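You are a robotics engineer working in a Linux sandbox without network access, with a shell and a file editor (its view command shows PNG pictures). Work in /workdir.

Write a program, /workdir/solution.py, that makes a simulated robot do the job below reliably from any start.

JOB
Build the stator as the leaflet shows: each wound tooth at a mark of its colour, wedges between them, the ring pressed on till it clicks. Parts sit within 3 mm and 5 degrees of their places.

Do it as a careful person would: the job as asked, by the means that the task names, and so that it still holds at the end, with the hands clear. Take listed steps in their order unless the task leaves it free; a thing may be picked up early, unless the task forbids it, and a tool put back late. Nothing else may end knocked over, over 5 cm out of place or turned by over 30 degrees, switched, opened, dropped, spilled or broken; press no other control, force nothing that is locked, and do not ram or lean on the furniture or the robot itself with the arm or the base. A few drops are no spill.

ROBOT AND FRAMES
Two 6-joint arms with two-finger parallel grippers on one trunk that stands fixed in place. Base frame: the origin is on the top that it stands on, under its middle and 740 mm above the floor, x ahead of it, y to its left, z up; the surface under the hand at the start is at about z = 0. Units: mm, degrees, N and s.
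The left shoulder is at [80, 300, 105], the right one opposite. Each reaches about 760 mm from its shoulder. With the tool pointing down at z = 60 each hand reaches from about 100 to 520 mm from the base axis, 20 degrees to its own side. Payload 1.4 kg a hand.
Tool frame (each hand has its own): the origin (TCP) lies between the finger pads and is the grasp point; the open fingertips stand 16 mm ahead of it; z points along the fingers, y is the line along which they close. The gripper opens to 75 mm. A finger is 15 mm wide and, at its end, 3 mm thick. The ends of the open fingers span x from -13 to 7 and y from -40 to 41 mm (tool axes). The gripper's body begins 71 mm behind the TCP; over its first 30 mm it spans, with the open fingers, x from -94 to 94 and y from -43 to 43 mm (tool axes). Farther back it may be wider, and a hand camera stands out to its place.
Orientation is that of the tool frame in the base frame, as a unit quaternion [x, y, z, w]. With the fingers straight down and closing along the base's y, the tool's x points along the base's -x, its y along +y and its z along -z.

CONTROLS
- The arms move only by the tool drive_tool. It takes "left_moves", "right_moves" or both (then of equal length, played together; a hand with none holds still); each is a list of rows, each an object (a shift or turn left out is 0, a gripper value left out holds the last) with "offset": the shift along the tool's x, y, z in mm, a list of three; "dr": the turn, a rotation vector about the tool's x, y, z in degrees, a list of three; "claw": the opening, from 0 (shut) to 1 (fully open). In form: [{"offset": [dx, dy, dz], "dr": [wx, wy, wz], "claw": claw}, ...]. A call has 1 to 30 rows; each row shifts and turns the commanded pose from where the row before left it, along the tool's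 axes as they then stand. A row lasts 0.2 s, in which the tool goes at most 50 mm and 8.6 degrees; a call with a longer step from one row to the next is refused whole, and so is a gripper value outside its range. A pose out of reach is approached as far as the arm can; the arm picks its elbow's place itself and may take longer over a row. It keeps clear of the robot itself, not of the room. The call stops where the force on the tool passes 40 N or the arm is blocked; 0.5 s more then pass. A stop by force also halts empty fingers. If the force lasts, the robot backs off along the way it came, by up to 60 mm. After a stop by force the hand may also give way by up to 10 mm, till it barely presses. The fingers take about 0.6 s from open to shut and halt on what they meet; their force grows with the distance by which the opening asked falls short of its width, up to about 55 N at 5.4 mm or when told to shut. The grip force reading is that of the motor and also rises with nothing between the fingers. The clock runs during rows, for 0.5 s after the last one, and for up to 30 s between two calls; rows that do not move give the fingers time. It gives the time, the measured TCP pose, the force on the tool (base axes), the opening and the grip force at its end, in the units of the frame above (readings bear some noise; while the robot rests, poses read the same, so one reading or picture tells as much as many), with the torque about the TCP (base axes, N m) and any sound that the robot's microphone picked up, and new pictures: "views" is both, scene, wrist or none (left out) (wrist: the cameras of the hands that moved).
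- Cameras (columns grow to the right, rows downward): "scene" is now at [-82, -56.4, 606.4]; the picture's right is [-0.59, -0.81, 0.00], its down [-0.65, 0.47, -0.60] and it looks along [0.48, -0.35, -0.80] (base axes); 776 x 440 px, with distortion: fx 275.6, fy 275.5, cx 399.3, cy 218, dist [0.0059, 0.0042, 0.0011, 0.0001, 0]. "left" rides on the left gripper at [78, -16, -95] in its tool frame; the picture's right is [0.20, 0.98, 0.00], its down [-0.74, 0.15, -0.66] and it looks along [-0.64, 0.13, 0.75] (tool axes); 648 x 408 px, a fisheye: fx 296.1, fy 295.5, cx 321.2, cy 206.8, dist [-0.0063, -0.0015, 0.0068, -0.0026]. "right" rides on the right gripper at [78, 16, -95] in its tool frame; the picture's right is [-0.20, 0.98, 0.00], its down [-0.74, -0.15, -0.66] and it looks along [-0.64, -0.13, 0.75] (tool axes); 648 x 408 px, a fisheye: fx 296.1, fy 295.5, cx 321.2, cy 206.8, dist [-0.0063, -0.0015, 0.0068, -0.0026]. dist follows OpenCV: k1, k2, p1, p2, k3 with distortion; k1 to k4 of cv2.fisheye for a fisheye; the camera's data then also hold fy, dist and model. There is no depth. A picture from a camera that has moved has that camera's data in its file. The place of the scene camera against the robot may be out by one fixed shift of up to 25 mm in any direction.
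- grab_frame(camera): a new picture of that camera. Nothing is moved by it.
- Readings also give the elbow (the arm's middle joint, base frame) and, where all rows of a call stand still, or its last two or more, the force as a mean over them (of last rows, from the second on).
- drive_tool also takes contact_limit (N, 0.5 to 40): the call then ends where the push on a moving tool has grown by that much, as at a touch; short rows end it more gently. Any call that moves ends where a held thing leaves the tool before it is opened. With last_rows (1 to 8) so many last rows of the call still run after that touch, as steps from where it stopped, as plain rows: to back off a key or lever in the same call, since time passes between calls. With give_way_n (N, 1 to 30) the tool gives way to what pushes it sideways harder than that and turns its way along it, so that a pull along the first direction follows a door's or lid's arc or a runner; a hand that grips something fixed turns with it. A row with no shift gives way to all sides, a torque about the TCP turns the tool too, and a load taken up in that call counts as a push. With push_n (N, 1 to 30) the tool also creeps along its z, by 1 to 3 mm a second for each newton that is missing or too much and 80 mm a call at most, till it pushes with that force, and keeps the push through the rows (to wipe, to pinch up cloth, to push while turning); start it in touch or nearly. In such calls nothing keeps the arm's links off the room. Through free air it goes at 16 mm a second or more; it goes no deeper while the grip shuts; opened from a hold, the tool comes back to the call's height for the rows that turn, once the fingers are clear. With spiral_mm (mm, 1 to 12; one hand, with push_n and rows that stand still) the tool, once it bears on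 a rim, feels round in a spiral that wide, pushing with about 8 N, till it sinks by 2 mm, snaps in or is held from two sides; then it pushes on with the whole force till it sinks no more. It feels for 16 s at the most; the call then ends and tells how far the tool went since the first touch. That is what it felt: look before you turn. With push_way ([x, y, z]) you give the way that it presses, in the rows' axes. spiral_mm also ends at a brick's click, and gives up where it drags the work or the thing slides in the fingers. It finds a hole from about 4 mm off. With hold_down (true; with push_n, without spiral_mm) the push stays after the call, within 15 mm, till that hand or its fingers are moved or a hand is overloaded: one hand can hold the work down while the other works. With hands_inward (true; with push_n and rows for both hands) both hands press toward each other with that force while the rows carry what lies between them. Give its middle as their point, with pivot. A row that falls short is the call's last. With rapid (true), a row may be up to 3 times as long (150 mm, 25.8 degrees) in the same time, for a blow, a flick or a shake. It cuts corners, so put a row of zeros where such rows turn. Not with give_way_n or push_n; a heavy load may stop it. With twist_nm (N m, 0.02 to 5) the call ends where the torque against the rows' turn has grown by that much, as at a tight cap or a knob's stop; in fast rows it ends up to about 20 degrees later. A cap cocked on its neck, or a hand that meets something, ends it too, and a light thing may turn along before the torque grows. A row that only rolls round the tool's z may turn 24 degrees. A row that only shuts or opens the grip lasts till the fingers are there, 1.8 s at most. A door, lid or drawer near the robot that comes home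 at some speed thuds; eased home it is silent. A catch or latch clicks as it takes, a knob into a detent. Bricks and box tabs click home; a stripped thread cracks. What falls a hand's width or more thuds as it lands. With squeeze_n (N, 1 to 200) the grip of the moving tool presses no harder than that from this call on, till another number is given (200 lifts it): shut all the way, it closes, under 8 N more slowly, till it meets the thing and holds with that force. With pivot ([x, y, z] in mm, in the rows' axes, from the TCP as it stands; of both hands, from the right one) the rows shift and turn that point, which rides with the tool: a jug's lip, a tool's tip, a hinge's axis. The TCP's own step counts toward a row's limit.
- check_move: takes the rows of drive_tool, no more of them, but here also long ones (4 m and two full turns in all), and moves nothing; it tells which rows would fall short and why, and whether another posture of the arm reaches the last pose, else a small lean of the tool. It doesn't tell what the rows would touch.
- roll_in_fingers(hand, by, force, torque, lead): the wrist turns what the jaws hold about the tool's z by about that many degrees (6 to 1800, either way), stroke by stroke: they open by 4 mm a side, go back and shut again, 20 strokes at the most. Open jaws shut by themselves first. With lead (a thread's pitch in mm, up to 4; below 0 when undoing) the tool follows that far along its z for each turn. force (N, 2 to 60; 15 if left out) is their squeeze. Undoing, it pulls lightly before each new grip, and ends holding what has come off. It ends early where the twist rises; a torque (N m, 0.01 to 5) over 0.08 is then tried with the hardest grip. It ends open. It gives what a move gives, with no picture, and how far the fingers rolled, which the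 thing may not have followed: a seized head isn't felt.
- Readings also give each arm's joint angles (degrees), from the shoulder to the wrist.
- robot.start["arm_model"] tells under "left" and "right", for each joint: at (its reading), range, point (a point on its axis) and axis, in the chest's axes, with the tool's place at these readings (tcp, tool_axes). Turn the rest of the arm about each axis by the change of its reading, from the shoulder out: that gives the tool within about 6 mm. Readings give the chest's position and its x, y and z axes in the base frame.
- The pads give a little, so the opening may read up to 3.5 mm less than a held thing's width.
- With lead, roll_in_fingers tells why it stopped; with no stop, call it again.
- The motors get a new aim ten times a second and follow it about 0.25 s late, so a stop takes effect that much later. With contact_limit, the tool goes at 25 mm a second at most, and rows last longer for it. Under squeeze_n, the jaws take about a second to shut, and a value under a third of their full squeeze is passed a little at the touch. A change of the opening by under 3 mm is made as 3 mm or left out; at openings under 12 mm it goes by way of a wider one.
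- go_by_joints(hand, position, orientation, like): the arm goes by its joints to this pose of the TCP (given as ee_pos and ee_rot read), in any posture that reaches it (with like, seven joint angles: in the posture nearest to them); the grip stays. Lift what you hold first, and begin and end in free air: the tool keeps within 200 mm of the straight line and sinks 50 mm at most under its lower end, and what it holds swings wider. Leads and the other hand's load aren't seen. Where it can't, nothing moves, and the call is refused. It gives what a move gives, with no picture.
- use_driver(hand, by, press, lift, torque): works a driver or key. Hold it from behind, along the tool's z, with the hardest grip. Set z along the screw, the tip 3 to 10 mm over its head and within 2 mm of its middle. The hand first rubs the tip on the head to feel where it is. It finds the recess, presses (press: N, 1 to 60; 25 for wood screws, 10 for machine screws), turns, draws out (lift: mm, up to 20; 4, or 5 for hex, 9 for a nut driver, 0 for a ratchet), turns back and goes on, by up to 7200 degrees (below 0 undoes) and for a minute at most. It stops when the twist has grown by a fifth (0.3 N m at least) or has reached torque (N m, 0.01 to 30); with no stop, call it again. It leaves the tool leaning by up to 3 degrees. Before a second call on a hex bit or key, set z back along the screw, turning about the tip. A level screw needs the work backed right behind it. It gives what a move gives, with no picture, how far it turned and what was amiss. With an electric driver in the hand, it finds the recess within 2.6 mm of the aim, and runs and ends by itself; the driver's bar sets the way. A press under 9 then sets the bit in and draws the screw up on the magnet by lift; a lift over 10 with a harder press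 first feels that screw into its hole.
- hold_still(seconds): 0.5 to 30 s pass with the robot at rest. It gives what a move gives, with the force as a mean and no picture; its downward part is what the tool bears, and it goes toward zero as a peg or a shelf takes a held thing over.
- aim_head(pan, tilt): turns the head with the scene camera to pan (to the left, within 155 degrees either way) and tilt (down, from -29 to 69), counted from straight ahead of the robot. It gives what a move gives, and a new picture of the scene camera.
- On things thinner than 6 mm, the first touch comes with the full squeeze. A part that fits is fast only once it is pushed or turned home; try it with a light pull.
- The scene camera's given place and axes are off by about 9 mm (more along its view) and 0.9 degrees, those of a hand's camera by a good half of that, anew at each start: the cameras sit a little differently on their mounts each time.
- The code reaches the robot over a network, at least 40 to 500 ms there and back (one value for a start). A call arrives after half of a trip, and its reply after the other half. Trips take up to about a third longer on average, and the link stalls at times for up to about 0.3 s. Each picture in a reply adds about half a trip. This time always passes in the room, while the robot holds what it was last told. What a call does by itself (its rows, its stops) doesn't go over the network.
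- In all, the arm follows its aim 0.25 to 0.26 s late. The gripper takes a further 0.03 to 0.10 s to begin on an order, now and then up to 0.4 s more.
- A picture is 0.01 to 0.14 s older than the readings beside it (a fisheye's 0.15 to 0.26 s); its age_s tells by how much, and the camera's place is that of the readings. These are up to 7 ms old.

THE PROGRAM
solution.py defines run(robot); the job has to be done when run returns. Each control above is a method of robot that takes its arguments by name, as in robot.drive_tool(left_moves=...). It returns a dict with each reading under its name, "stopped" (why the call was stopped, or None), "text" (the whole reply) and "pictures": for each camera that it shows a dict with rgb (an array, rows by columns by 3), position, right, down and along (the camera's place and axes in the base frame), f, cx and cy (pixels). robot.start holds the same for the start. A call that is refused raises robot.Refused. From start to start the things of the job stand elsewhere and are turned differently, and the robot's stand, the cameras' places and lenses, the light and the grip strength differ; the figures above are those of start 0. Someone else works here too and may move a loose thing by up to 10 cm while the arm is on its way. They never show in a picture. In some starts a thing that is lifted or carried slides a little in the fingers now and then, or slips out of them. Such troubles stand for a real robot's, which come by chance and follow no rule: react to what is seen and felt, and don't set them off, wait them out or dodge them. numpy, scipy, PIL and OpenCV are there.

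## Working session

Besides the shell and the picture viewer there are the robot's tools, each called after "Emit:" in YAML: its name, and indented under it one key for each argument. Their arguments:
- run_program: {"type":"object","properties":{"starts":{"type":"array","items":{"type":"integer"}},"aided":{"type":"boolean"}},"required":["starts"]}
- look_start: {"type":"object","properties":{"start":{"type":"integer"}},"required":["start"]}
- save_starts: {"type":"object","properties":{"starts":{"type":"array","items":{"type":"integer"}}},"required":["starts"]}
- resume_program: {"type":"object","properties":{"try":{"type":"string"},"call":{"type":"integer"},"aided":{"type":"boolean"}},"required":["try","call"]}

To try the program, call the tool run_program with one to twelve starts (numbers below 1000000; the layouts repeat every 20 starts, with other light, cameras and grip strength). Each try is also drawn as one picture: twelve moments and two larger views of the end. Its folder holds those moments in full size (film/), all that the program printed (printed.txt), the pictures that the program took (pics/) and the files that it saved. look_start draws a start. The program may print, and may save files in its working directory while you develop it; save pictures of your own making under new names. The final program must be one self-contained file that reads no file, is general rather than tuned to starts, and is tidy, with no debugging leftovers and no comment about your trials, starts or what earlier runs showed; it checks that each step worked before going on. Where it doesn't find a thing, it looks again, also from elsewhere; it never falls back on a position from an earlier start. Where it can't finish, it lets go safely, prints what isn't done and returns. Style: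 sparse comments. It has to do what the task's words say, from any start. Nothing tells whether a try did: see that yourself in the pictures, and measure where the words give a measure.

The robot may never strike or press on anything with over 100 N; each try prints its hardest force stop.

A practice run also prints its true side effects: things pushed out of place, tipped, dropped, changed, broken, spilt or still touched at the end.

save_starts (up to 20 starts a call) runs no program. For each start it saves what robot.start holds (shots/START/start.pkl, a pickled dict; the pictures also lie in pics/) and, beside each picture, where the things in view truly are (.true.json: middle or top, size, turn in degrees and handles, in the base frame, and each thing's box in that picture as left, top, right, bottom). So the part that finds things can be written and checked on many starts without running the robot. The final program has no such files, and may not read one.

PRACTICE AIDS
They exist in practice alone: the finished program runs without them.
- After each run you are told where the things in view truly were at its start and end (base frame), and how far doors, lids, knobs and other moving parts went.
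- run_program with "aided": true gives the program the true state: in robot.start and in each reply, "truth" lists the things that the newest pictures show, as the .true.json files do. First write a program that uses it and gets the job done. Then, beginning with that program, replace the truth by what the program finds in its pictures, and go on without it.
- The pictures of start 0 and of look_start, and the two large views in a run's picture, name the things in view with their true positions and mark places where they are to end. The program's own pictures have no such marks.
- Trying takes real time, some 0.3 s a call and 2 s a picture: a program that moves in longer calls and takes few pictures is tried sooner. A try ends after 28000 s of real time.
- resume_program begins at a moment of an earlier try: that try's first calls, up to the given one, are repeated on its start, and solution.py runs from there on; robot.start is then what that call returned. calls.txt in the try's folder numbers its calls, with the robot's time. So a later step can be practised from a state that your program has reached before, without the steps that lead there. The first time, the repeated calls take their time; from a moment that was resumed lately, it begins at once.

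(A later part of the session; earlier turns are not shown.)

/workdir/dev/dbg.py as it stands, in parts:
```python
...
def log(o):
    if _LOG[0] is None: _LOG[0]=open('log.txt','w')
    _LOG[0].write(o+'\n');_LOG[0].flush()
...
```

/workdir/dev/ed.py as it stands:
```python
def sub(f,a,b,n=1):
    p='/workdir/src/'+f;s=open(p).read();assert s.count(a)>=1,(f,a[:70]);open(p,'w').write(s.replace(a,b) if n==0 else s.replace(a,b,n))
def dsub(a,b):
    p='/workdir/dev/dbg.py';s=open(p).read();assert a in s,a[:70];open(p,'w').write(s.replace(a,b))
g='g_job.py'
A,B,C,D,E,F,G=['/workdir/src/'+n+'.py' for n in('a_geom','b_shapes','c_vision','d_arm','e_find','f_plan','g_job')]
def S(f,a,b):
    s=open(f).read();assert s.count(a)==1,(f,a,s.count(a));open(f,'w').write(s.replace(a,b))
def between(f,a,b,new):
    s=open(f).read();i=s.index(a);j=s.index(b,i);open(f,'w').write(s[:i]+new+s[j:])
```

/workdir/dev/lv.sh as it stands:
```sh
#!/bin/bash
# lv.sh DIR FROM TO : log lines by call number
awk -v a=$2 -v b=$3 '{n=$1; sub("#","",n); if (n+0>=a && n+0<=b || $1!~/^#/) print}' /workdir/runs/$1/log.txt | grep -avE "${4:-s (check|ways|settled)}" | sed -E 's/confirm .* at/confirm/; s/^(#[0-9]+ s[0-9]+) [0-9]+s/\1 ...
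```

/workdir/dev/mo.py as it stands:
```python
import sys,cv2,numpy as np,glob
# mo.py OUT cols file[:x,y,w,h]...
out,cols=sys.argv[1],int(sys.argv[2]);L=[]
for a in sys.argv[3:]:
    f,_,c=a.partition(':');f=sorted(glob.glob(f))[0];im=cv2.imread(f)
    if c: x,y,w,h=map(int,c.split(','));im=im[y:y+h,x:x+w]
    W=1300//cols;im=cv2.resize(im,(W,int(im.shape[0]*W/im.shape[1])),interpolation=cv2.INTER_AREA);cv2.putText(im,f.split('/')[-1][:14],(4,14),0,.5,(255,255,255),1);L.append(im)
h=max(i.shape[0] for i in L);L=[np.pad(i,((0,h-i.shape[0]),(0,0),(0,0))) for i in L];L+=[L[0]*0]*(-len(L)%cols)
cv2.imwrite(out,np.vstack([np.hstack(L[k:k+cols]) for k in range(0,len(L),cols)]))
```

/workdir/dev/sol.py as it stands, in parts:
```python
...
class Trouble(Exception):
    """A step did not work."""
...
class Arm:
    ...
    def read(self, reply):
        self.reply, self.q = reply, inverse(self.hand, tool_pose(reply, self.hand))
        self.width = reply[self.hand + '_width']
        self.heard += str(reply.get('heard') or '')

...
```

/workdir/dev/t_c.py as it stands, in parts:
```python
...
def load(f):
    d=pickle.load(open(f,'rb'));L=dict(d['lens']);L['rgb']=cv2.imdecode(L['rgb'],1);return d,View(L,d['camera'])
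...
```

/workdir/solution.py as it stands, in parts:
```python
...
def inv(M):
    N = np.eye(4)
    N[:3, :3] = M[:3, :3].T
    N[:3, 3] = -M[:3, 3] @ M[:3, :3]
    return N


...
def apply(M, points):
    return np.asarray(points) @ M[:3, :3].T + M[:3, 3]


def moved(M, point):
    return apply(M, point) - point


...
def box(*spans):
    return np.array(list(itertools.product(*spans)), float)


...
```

View /workdir/runs/063_start358/film.png

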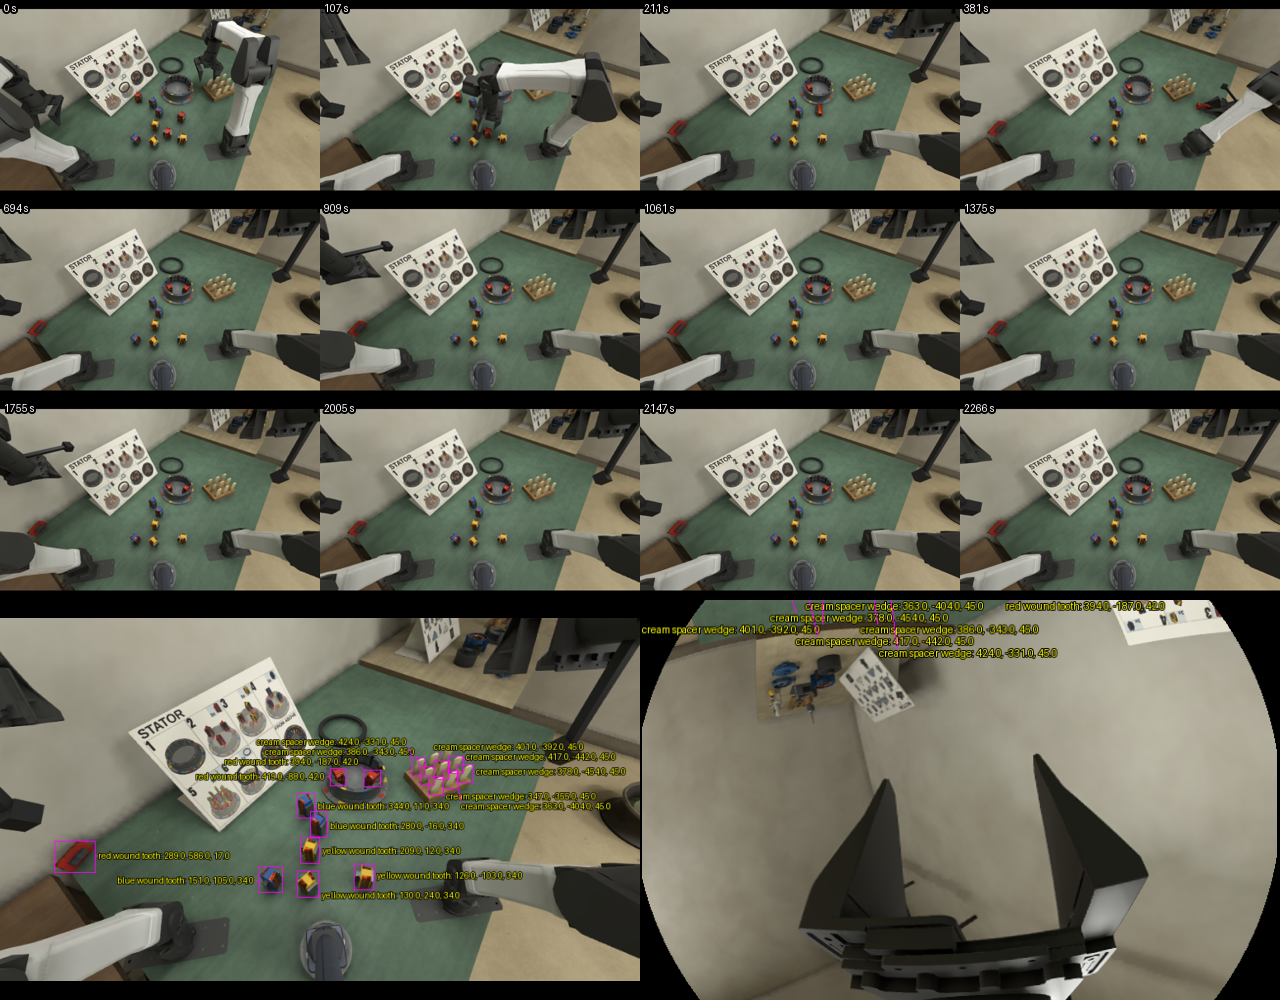

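```bash
cd /workdir; export OMP_NUM_THREADS=1; bash dev/lv.sh 063_start358 41 55 'zzz' 260 | cut -c1-260; python - <<'E'
import pickle,glob
for f in sorted(glob.glob('/workdir/runs/063_start358/v*_trouble.pkl'))[:3]:
    d=pickle.load(open(f,'rb'));print(f[-18:],d['width'],d['tool'][:3,3].round(),[(t['centre'],t['tilt']) for t in d['truth'] if 'red' in t['name']])
E
ls runs/063_start358/s0[01]* | tr '\n' ' ' | sed 's#runs/063_start358/##g'; python dev/mo.py /tmp/a.png 2 runs/063_start358/s009_trouble.jpg runs/063_start358/s015_trouble.jpg 2>&1 | tail -1
```

```text
#41 s13 grip w 38.3 off [0.5 0.4 2.0]
#44 s13 check every row is in reach
#44 s13 stand [251.4 -90.0] 90.00 9.00
   #47 stopped in row 8 (right hand): the held thing left the tool; the commanded pose is now the measured one
#48 s14 trouble the red tooth has slipped out @[250.1 -134.7 44.7]
#51 s15 survey red[267.1 581.6]L yel[206.4 12.8] rin[686.1 -136.1] yel[128.3 23.1] yel[127.4 -103.7] blu[145.1 104.7] blu[278.0 -12.3] blu[339.6 14.8] rack [410.0 -386.1] screens [465.1 374.4 46.0] [458.7 107.8 47.0]
#51 s15 trouble no way to bring a red tooth to its place @
#52 s16 survey red[267.1 581.7]L yel[206.4 12.8] rin[686.1 -136.0] yel[128.3 23.2] yel[127.5 -103.7] blu[145.2 104.6] blu[278.1 -12.2] blu[339.7 15.0] rack [410.0 -386.1] screens [463.6 375.8 46.0] [459.0 108.1 47.0]
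#52 s16 trouble the red tooth is out of reach @
#53 s17 survey red[267.8 582.4]L yel[206.5 12.7] rin[686.1 -136.1] yel[128.4 23.1] yel[127.5 -103.6] blu[145.3 104.5] blu[278.1 -12.3] blu[340.0 15.0] rack [410.0 -386.1] screens [466.6 372.8 46.0] [458.7 107.8 47.0]
   #54 heard: thud
#55 s18 search red[267.8 582.4]L yel[206.5 12.7] rin[686.1 -136.1] yel[128.4 23.1] yel[127.5 -103.6] blu[145.3 104.5] blu[278.1 -12.3] blu[340.0 15.0] red[260.5 -473.8]L rack [410.0 -386.1]
#55 s18 plan red tooth [260.5 -473.8] right w38 cost 2.7 roll -42 tilt 42 -> table
8/v008_trouble.pkl 28.9 [ 262. -242.  120.] [([289.0, 586.0, 17.0], 90), ([419.0, -88.0, 42.0], 0), ([237.0, -229.0, 18.0], 90)]
8/v009_trouble.pkl 0.0 [ 263. -240.  125.] [([289.0, 586.0, 17.0], 90), ([419.0, -88.0, 42.0], 0), ([237.0, -230.0, 17.0], 90)]
8/v014_trouble.pkl 23.2 [ 250. -135.   45.] [([289.0, 586.0, 17.0], 90), ([419.0, -88.0, 42.0], 0), ([260.0, -130.0, 17.0], 90)]
s001_survey.jpg s002_inspect.jpg s003_cap.jpg s004_closer.jpg s005_inspect.jpg s006_cap.jpg s007_closer.jpg s008_trouble.jpg s009_trouble.jpg s010_survey.jpg s011_inspect.jpg s012_cap.jpg s013_closer.jpg s014_trouble.jpg s015_survey.jpg s016_survey.jpg s017_survey.jpg s018_search.jpg s019_inspect.jpg IndexError: list index out of range
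```

```bash
cd /workdir; python dev/mo.py /tmp/a.png 2 runs/063_start358/s008_trouble.jpg runs/063_start358/s013_closer.jpg runs/063_start358/s014_trouble.jpg runs/063_start358/s015_survey.jpg; grep -h "slipped out\|turned in the" runs/05[2-9]_start*/log.txt runs/06[2]_start*/log.txt | wc -l; python - <<'E'
import pickle,glob,re
for f in sorted(glob.glob('/workdir/runs/0[56]*_start*/log.txt')):
    for l in open(f):
        if 'trouble' in l and ('slipped out' in l or 'turned in the' in l):
            k=int(l.split()[1][1:]);p=f[:-7]+'v%03d_trouble.pkl'%k
            try: w=pickle.load(open(p,'rb'))['width']
            except Exception as e: w=None
            if w is not None and w>3: print(f[14:27],w,l.strip()[:110])
E
```

```text
37
055_start242/ 26.8 #814 s186 1406s trouble the blue tooth has slipped out @[220.6 441.1 127.6]
062_start349/ 30.8 #261 s20 537s trouble the yellow tooth has turned in the fingers @[269.7 422.3 145.6]
063_start358/ 28.9 #29 s8 194s trouble the red tooth has turned in the fingers @[262.0 -241.7 120.3]
063_start358/ 23.2 #48 s14 246s trouble the red tooth has slipped out @[250.1 -134.7 44.7]
```

View /tmp/a.png

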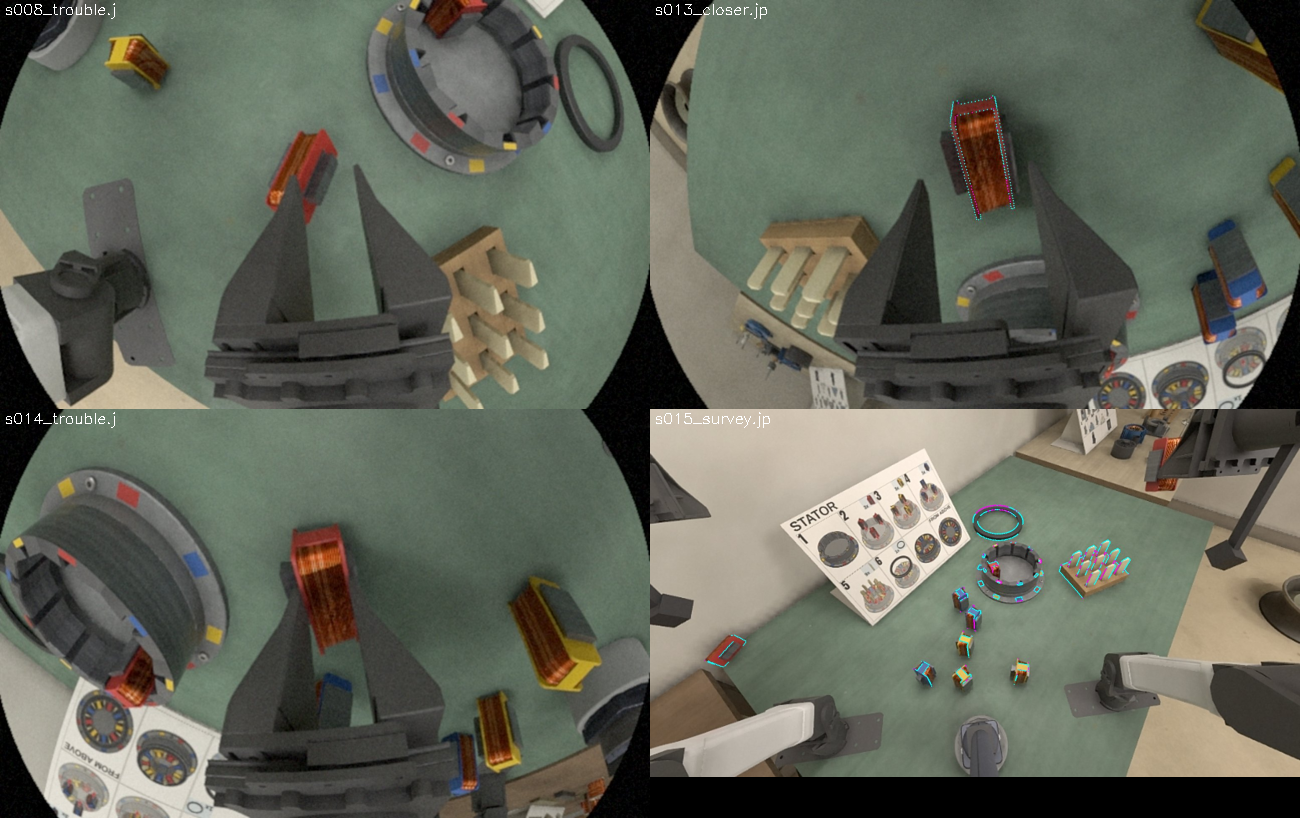

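```bash
cd /workdir/dev; export OMP_NUM_THREADS=1; python - <<'E'
from ed import *
between(D,"        if self.held and self.width < self.span - 6:","        return not self.reply['stopped'] and",'''        if self.held and (self.width < self.span - 6 or 'left the tool' in self.reply['text']):
            self.read(self.robot.hold_still(seconds=1))  # the fingers may catch it again
            name, self.span, self.lag = self.held.kind.name, self.width, np.zeros(6)
            if self.width > 3:
                raise Trouble(f'the {name} has shifted in the fingers')
            self.held = None
            raise Trouble(f'the {name} has slipped out')
''')
E
python final.py 122; grep -h "left the tool" ../runs/05[2-9]_start*/log.txt ../runs/062_start*/log.txt -A1 | grep -v "left the tool\|^--" | sed 's/[0-9]\+/N/g' | cut -c1-70 | sort | uniq -c | sort -rn | head
```

```text
undefined set()
unused defs set() imports set() names set()
unused attrs set()
long [(503, 124), (1983, 124)] lines 2080
     10 #N sN Ns trouble the red tooth has slipped out @[N.N N.N N.N]
      8 #N sN Ns trouble the blue tooth has slipped out @[N.N N.N N.N]
      7 #N sN Ns trouble the yellow tooth has slipped out @[N.N N.N N.N]
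      3 #N sN Ns trouble the yellow tooth has slipped out @[N.N -N.N N.N]
      3 #N sN Ns trouble the red tooth has slipped out @[N.N -N.N N.N]
      2 #N sN Ns trouble the ring has slipped out @[N.N -N.N N.N]
      2 #N sN Ns settled N [N.N N.N N.N] [N.N -N.N N.N]
      1 #N sN Ns trouble the wedge has slipped out @[N.N N.N N.N]
      1 #N sN Ns trouble the wedge has slipped out @[N.N -N.N N.N]
      1 #N sN Ns trouble cannot put down @[N.N N.N N.N]
```

```bash
cd /workdir/dev; grep "left the tool" ../runs/0[45]*_start*/log.txt ../runs/062_start*/log.txt -B3 -A4 | grep -B4 -A3 "settled" | grep -B3 -A3 "left the tool" | cut -c8-190 | awk '/left the tool/{getline n; if (n !~ /trouble/) {print p2; print p1; print; print n; getline n; print n; getline n; print n; print "--"}} {p2=p1;p1=$0}' | head -60; sed -n '503p;1983p' ../solution.py
```

```text
/041_start93/log.txt-#106 s15 195s grip w 36.5 off [1.1 0.2 0.9]
/041_start93/log.txt-#109 s16 203s held 0.12 dhold [7.1 -0.9 9.4 5.2 13.3 3.3]
/041_start93/log.txt:   #110 stopped in row 1 (left hand): the held thing left the tool; the commanded pose is now the measured one

/041_start93/log.txt-#114 s18 216s survey rin[441.8 -208.0] yel[182.6 311.8] red[172.6 111.9]L yel[207.1 219.4] yel[352.2 366.2] blu[432.0 298.9] blu[373.3 197.4] blu[442.5 399.6] rac
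/041_start93/log.txt-#115 s18 220s check left hand would fall short: row 5, 6, 7, 8, 9, 10, 11, 12, 13, 14, 15, 16, 17, 18, 19, 20, 21, 22, 23, 24, 25, 26 (row 5: the arm would meet t
--
/044_start124/log.txt-#393 s52 544s grip w 38.2 off [2.4 -0.4 -0.0]
/044_start124/log.txt-   #395 left hand out of reach, approached as far as the arm can: row 1 (row 1: joint 4 at its end (1 is at the shoulder); short by 11.0 mm and 2.0 degrees)
/044_start124/log.txt:   #397 stopped in row 18 (left hand): the held thing left the tool; the commanded pose is now the measured one

/044_start124/log.txt-#400 s54 562s survey rin[443.3 -238.7] yel[118.7 178.9]L yel[337.5 246.4]L blu[387.8 322.6] blu[310.9 191.7] blu[449.4 360.6] rack [226.1 -194.9] state [-0.2 -0.
/044_start124/log.txt-#401 s54 565s check right hand would fall short: row 1, 2, 3, 4 (row 1: joint 4 at its end (1 is at the shoulder); short by 197.0 mm and 49.0 degrees; another po
--
/050_start178/log.txt-#411 s63 525s down depth 50.5 of 49.3 nose [0.2 -2.5] rot [-0.3 -0.3 0.4] F [1.2 -0.6 -0.5]
/050_start178/log.txt-#411 s63 525s regrip 22.80 50.48
/050_start178/log.txt:   #412 stopped in row 2 (right hand): the held thing left the tool; the commanded pose is now the measured one
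/050_start178/log.txt-#418 s63 529s settled 5 [-0.4 0.2 1.6] [-4.5 0.0 3.2]
/050_start178/log.txt-#418 s63 529s down depth 46.9 of 49.3 nose [1.4 -0.3] rot [-0.2 -0.1 0.1] F [-4.5 0.0 3.2]
/050_start178/log.txt-#418 s63 529s regrip 0.00 46.88
--
/056_start264/log.txt-#536 s60 694s down depth 36.2 of 52.0 nose [-3.4 -1.9] rot [-3.0 1.1 -0.1] F [0.9 -1.3 1.5]
/056_start264/log.txt-#536 s60 694s regrip 0.00 36.20
/056_start264/log.txt:   #537 stopped in row 1 (right hand): the held thing left the tool; the commanded pose is now the measured one
/056_start264/log.txt-#543 s60 697s settled 5 [-2.0 -0.7 -0.3] [-2.7 -2.9 -3.0]
/056_start264/log.txt-#543 s60 697s down depth 34.5 of 52.0 nose [-0.5 1.3] rot [-3.4 0.5 -0.1] F [-2.7 -2.9 -3.0]
/056_start264/log.txt-#543 s60 697s regrip 0.00 34.51
--
/058_start301/log.txt-   #955 right hand out of reach, approached as far as the arm can: row 1 (row 1: joint 4 at its end (1 is at the shoulder); short by 6.0 mm and 1.0 degrees)
/058_start301/log.txt-#956 s132 1247s jump [43.3 47.5 41.5 81.9 1.1 3.9] [0.0 -0.2 0.5 0.4 0.1 0.1]
/058_start301/log.txt:   #957 stopped in row 2 (right hand): the held thing left the tool; the commanded pose is now the measured one
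/058_start301/log.txt-#963 s132 1253s settled 5 [-0.4 1.4 0.9] [-2.1 -1.8 -0.3]
/058_start301/log.txt-#963 s132 1253s down depth 46.1 of 52.0 nose [-2.4 0.8] rot [4.9 -0.4 0.2] F [-2.1 -1.8 -0.3]
/058_start301/log.txt-#963 s132 1253s regrip 0.00 46.11
--
/058_start304/log.txt-#770 s101 990s settled 2 [-1.4 -0.3 1.2] [-1.3 0.6 -2.0]
/058_start304/log.txt-#770 s101 990s regrip [-0.9 -1.0 0.7]
/058_start304/log.txt:   #773 stopped in row 1 (left hand): the held thing left the tool; the commanded pose is now the measured one
/058_start304/log.txt-#773 s101 992s settled 0 [1.2 0.8 3.2] [2.4 -2.4 1.3]
/058_start304/log.txt-#773 s101 992s down depth 42.1 of 52.0 nose [0.7 1.4] rot [0.3 -0.3 -0.0] F [2.4 -2.4 1.3]
/058_start304/log.txt-#773 s101 992s regrip 2.30 42.06
--
/058_start314/log.txt-#595 s82 988s settled 5 [-0.8 -0.5 -0.9] [1.6 -0.1 0.1]
/058_start314/log.txt-#595 s82 988s regrip [-0.4 -0.6 -1.4]
/058_start314/log.txt:   #597 stopped in row 3 (right hand): the held thing left the tool; the commanded pose is now the measured one
/058_start314/log.txt-#602 s82 995s settled 5 [3.5 0.6 2.7] [0.1 -0.8 9.6]
/058_start314/log.txt-#602 s82 995s down depth 51.5 of 52.0 nose [-1.5 2.6] rot [2.9 -2.5 0.1] F [0.1 -0.8 9.6]
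/058_start314/log.txt-#602 s82 995s regrip 23.90 51.46
--
/058_start314/log.txt-#621 s83 1010s settled 5 [-0.1 -0.8 0.2] [-2.9 -0.7 -2.9]
/058_start314/log.txt-#621 s83 1010s regrip [0.4 -0.8 -0.3]
/058_start314/log.txt:   #622 stopped in row 1 (right hand): the held thing left the tool; the commanded pose is now the measured one
/058_start314/log.txt-#622 s83 1011s down depth 43.1 of 52.0 nose [5.2 3.5] rot [4.1 -2.9 -0.5] F [-2.3 -0.7 -1.5]
/058_start314/log.txt-#622 s83 1011s regrip 0.00 43.11
/058_start314/log.txt-#625 s84 1013s confirm 0.91 97 97 at [1.4 -0.3 -0.0 0.0 0.0 -1.2] TRUE r 1.4 z 47.0 dyaw -1 tilt 0
--
PALM = np.vstack([box(np.linspace(-94, 94, 19), np.linspace(-43, 43, 9), [-71]), box((-94, 94), (-43, 0, 43), (-86, -101))])
        x, y, z = apply(inv(self.housing @ self.seat.pose) @ self.arm.pose @ self.arm.hold, self.kind.nose) - self.kind.nose
```

```bash
cd /workdir/dev; export OMP_NUM_THREADS=1; python - <<'E'
from ed import *
S(D,"PALM = np.vstack([box(np.linspace(-94, 94, 19), np.linspace(-43, 43, 9), [-71]), box((-94, 94), (-43, 0, 43), (-86, -101))])",
"PALM = np.vstack([box(np.linspace(-94, 94, 19), np.linspace(-43, 43, 9), [-71]),\n                  box((-94, 94), (-43, 0, 43), (-86, -101))])")
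S(G,"        x, y, z = apply(inv(self.housing @ self.seat.pose) @ self.arm.pose @ self.arm.hold, self.kind.nose) - self.kind.nose","        x, y, z = moved(inv(self.housing @ self.seat.pose) @ self.arm.pose @ self.arm.hold, self.kind.nose)")
E
python final.py 122; cp ../solution.py /tmp/solution_064.py; rm -rf /tmp/src_064; cp -r ../src /tmp/src_064; du -sh ../runs; df -h /workdir | tail -1
```

```text
undefined set()
unused defs set() imports set() names set()
unused attrs set()
long [] lines 2081
19G	../runs
/dev/vda        252G   21G   62G  25% /
```

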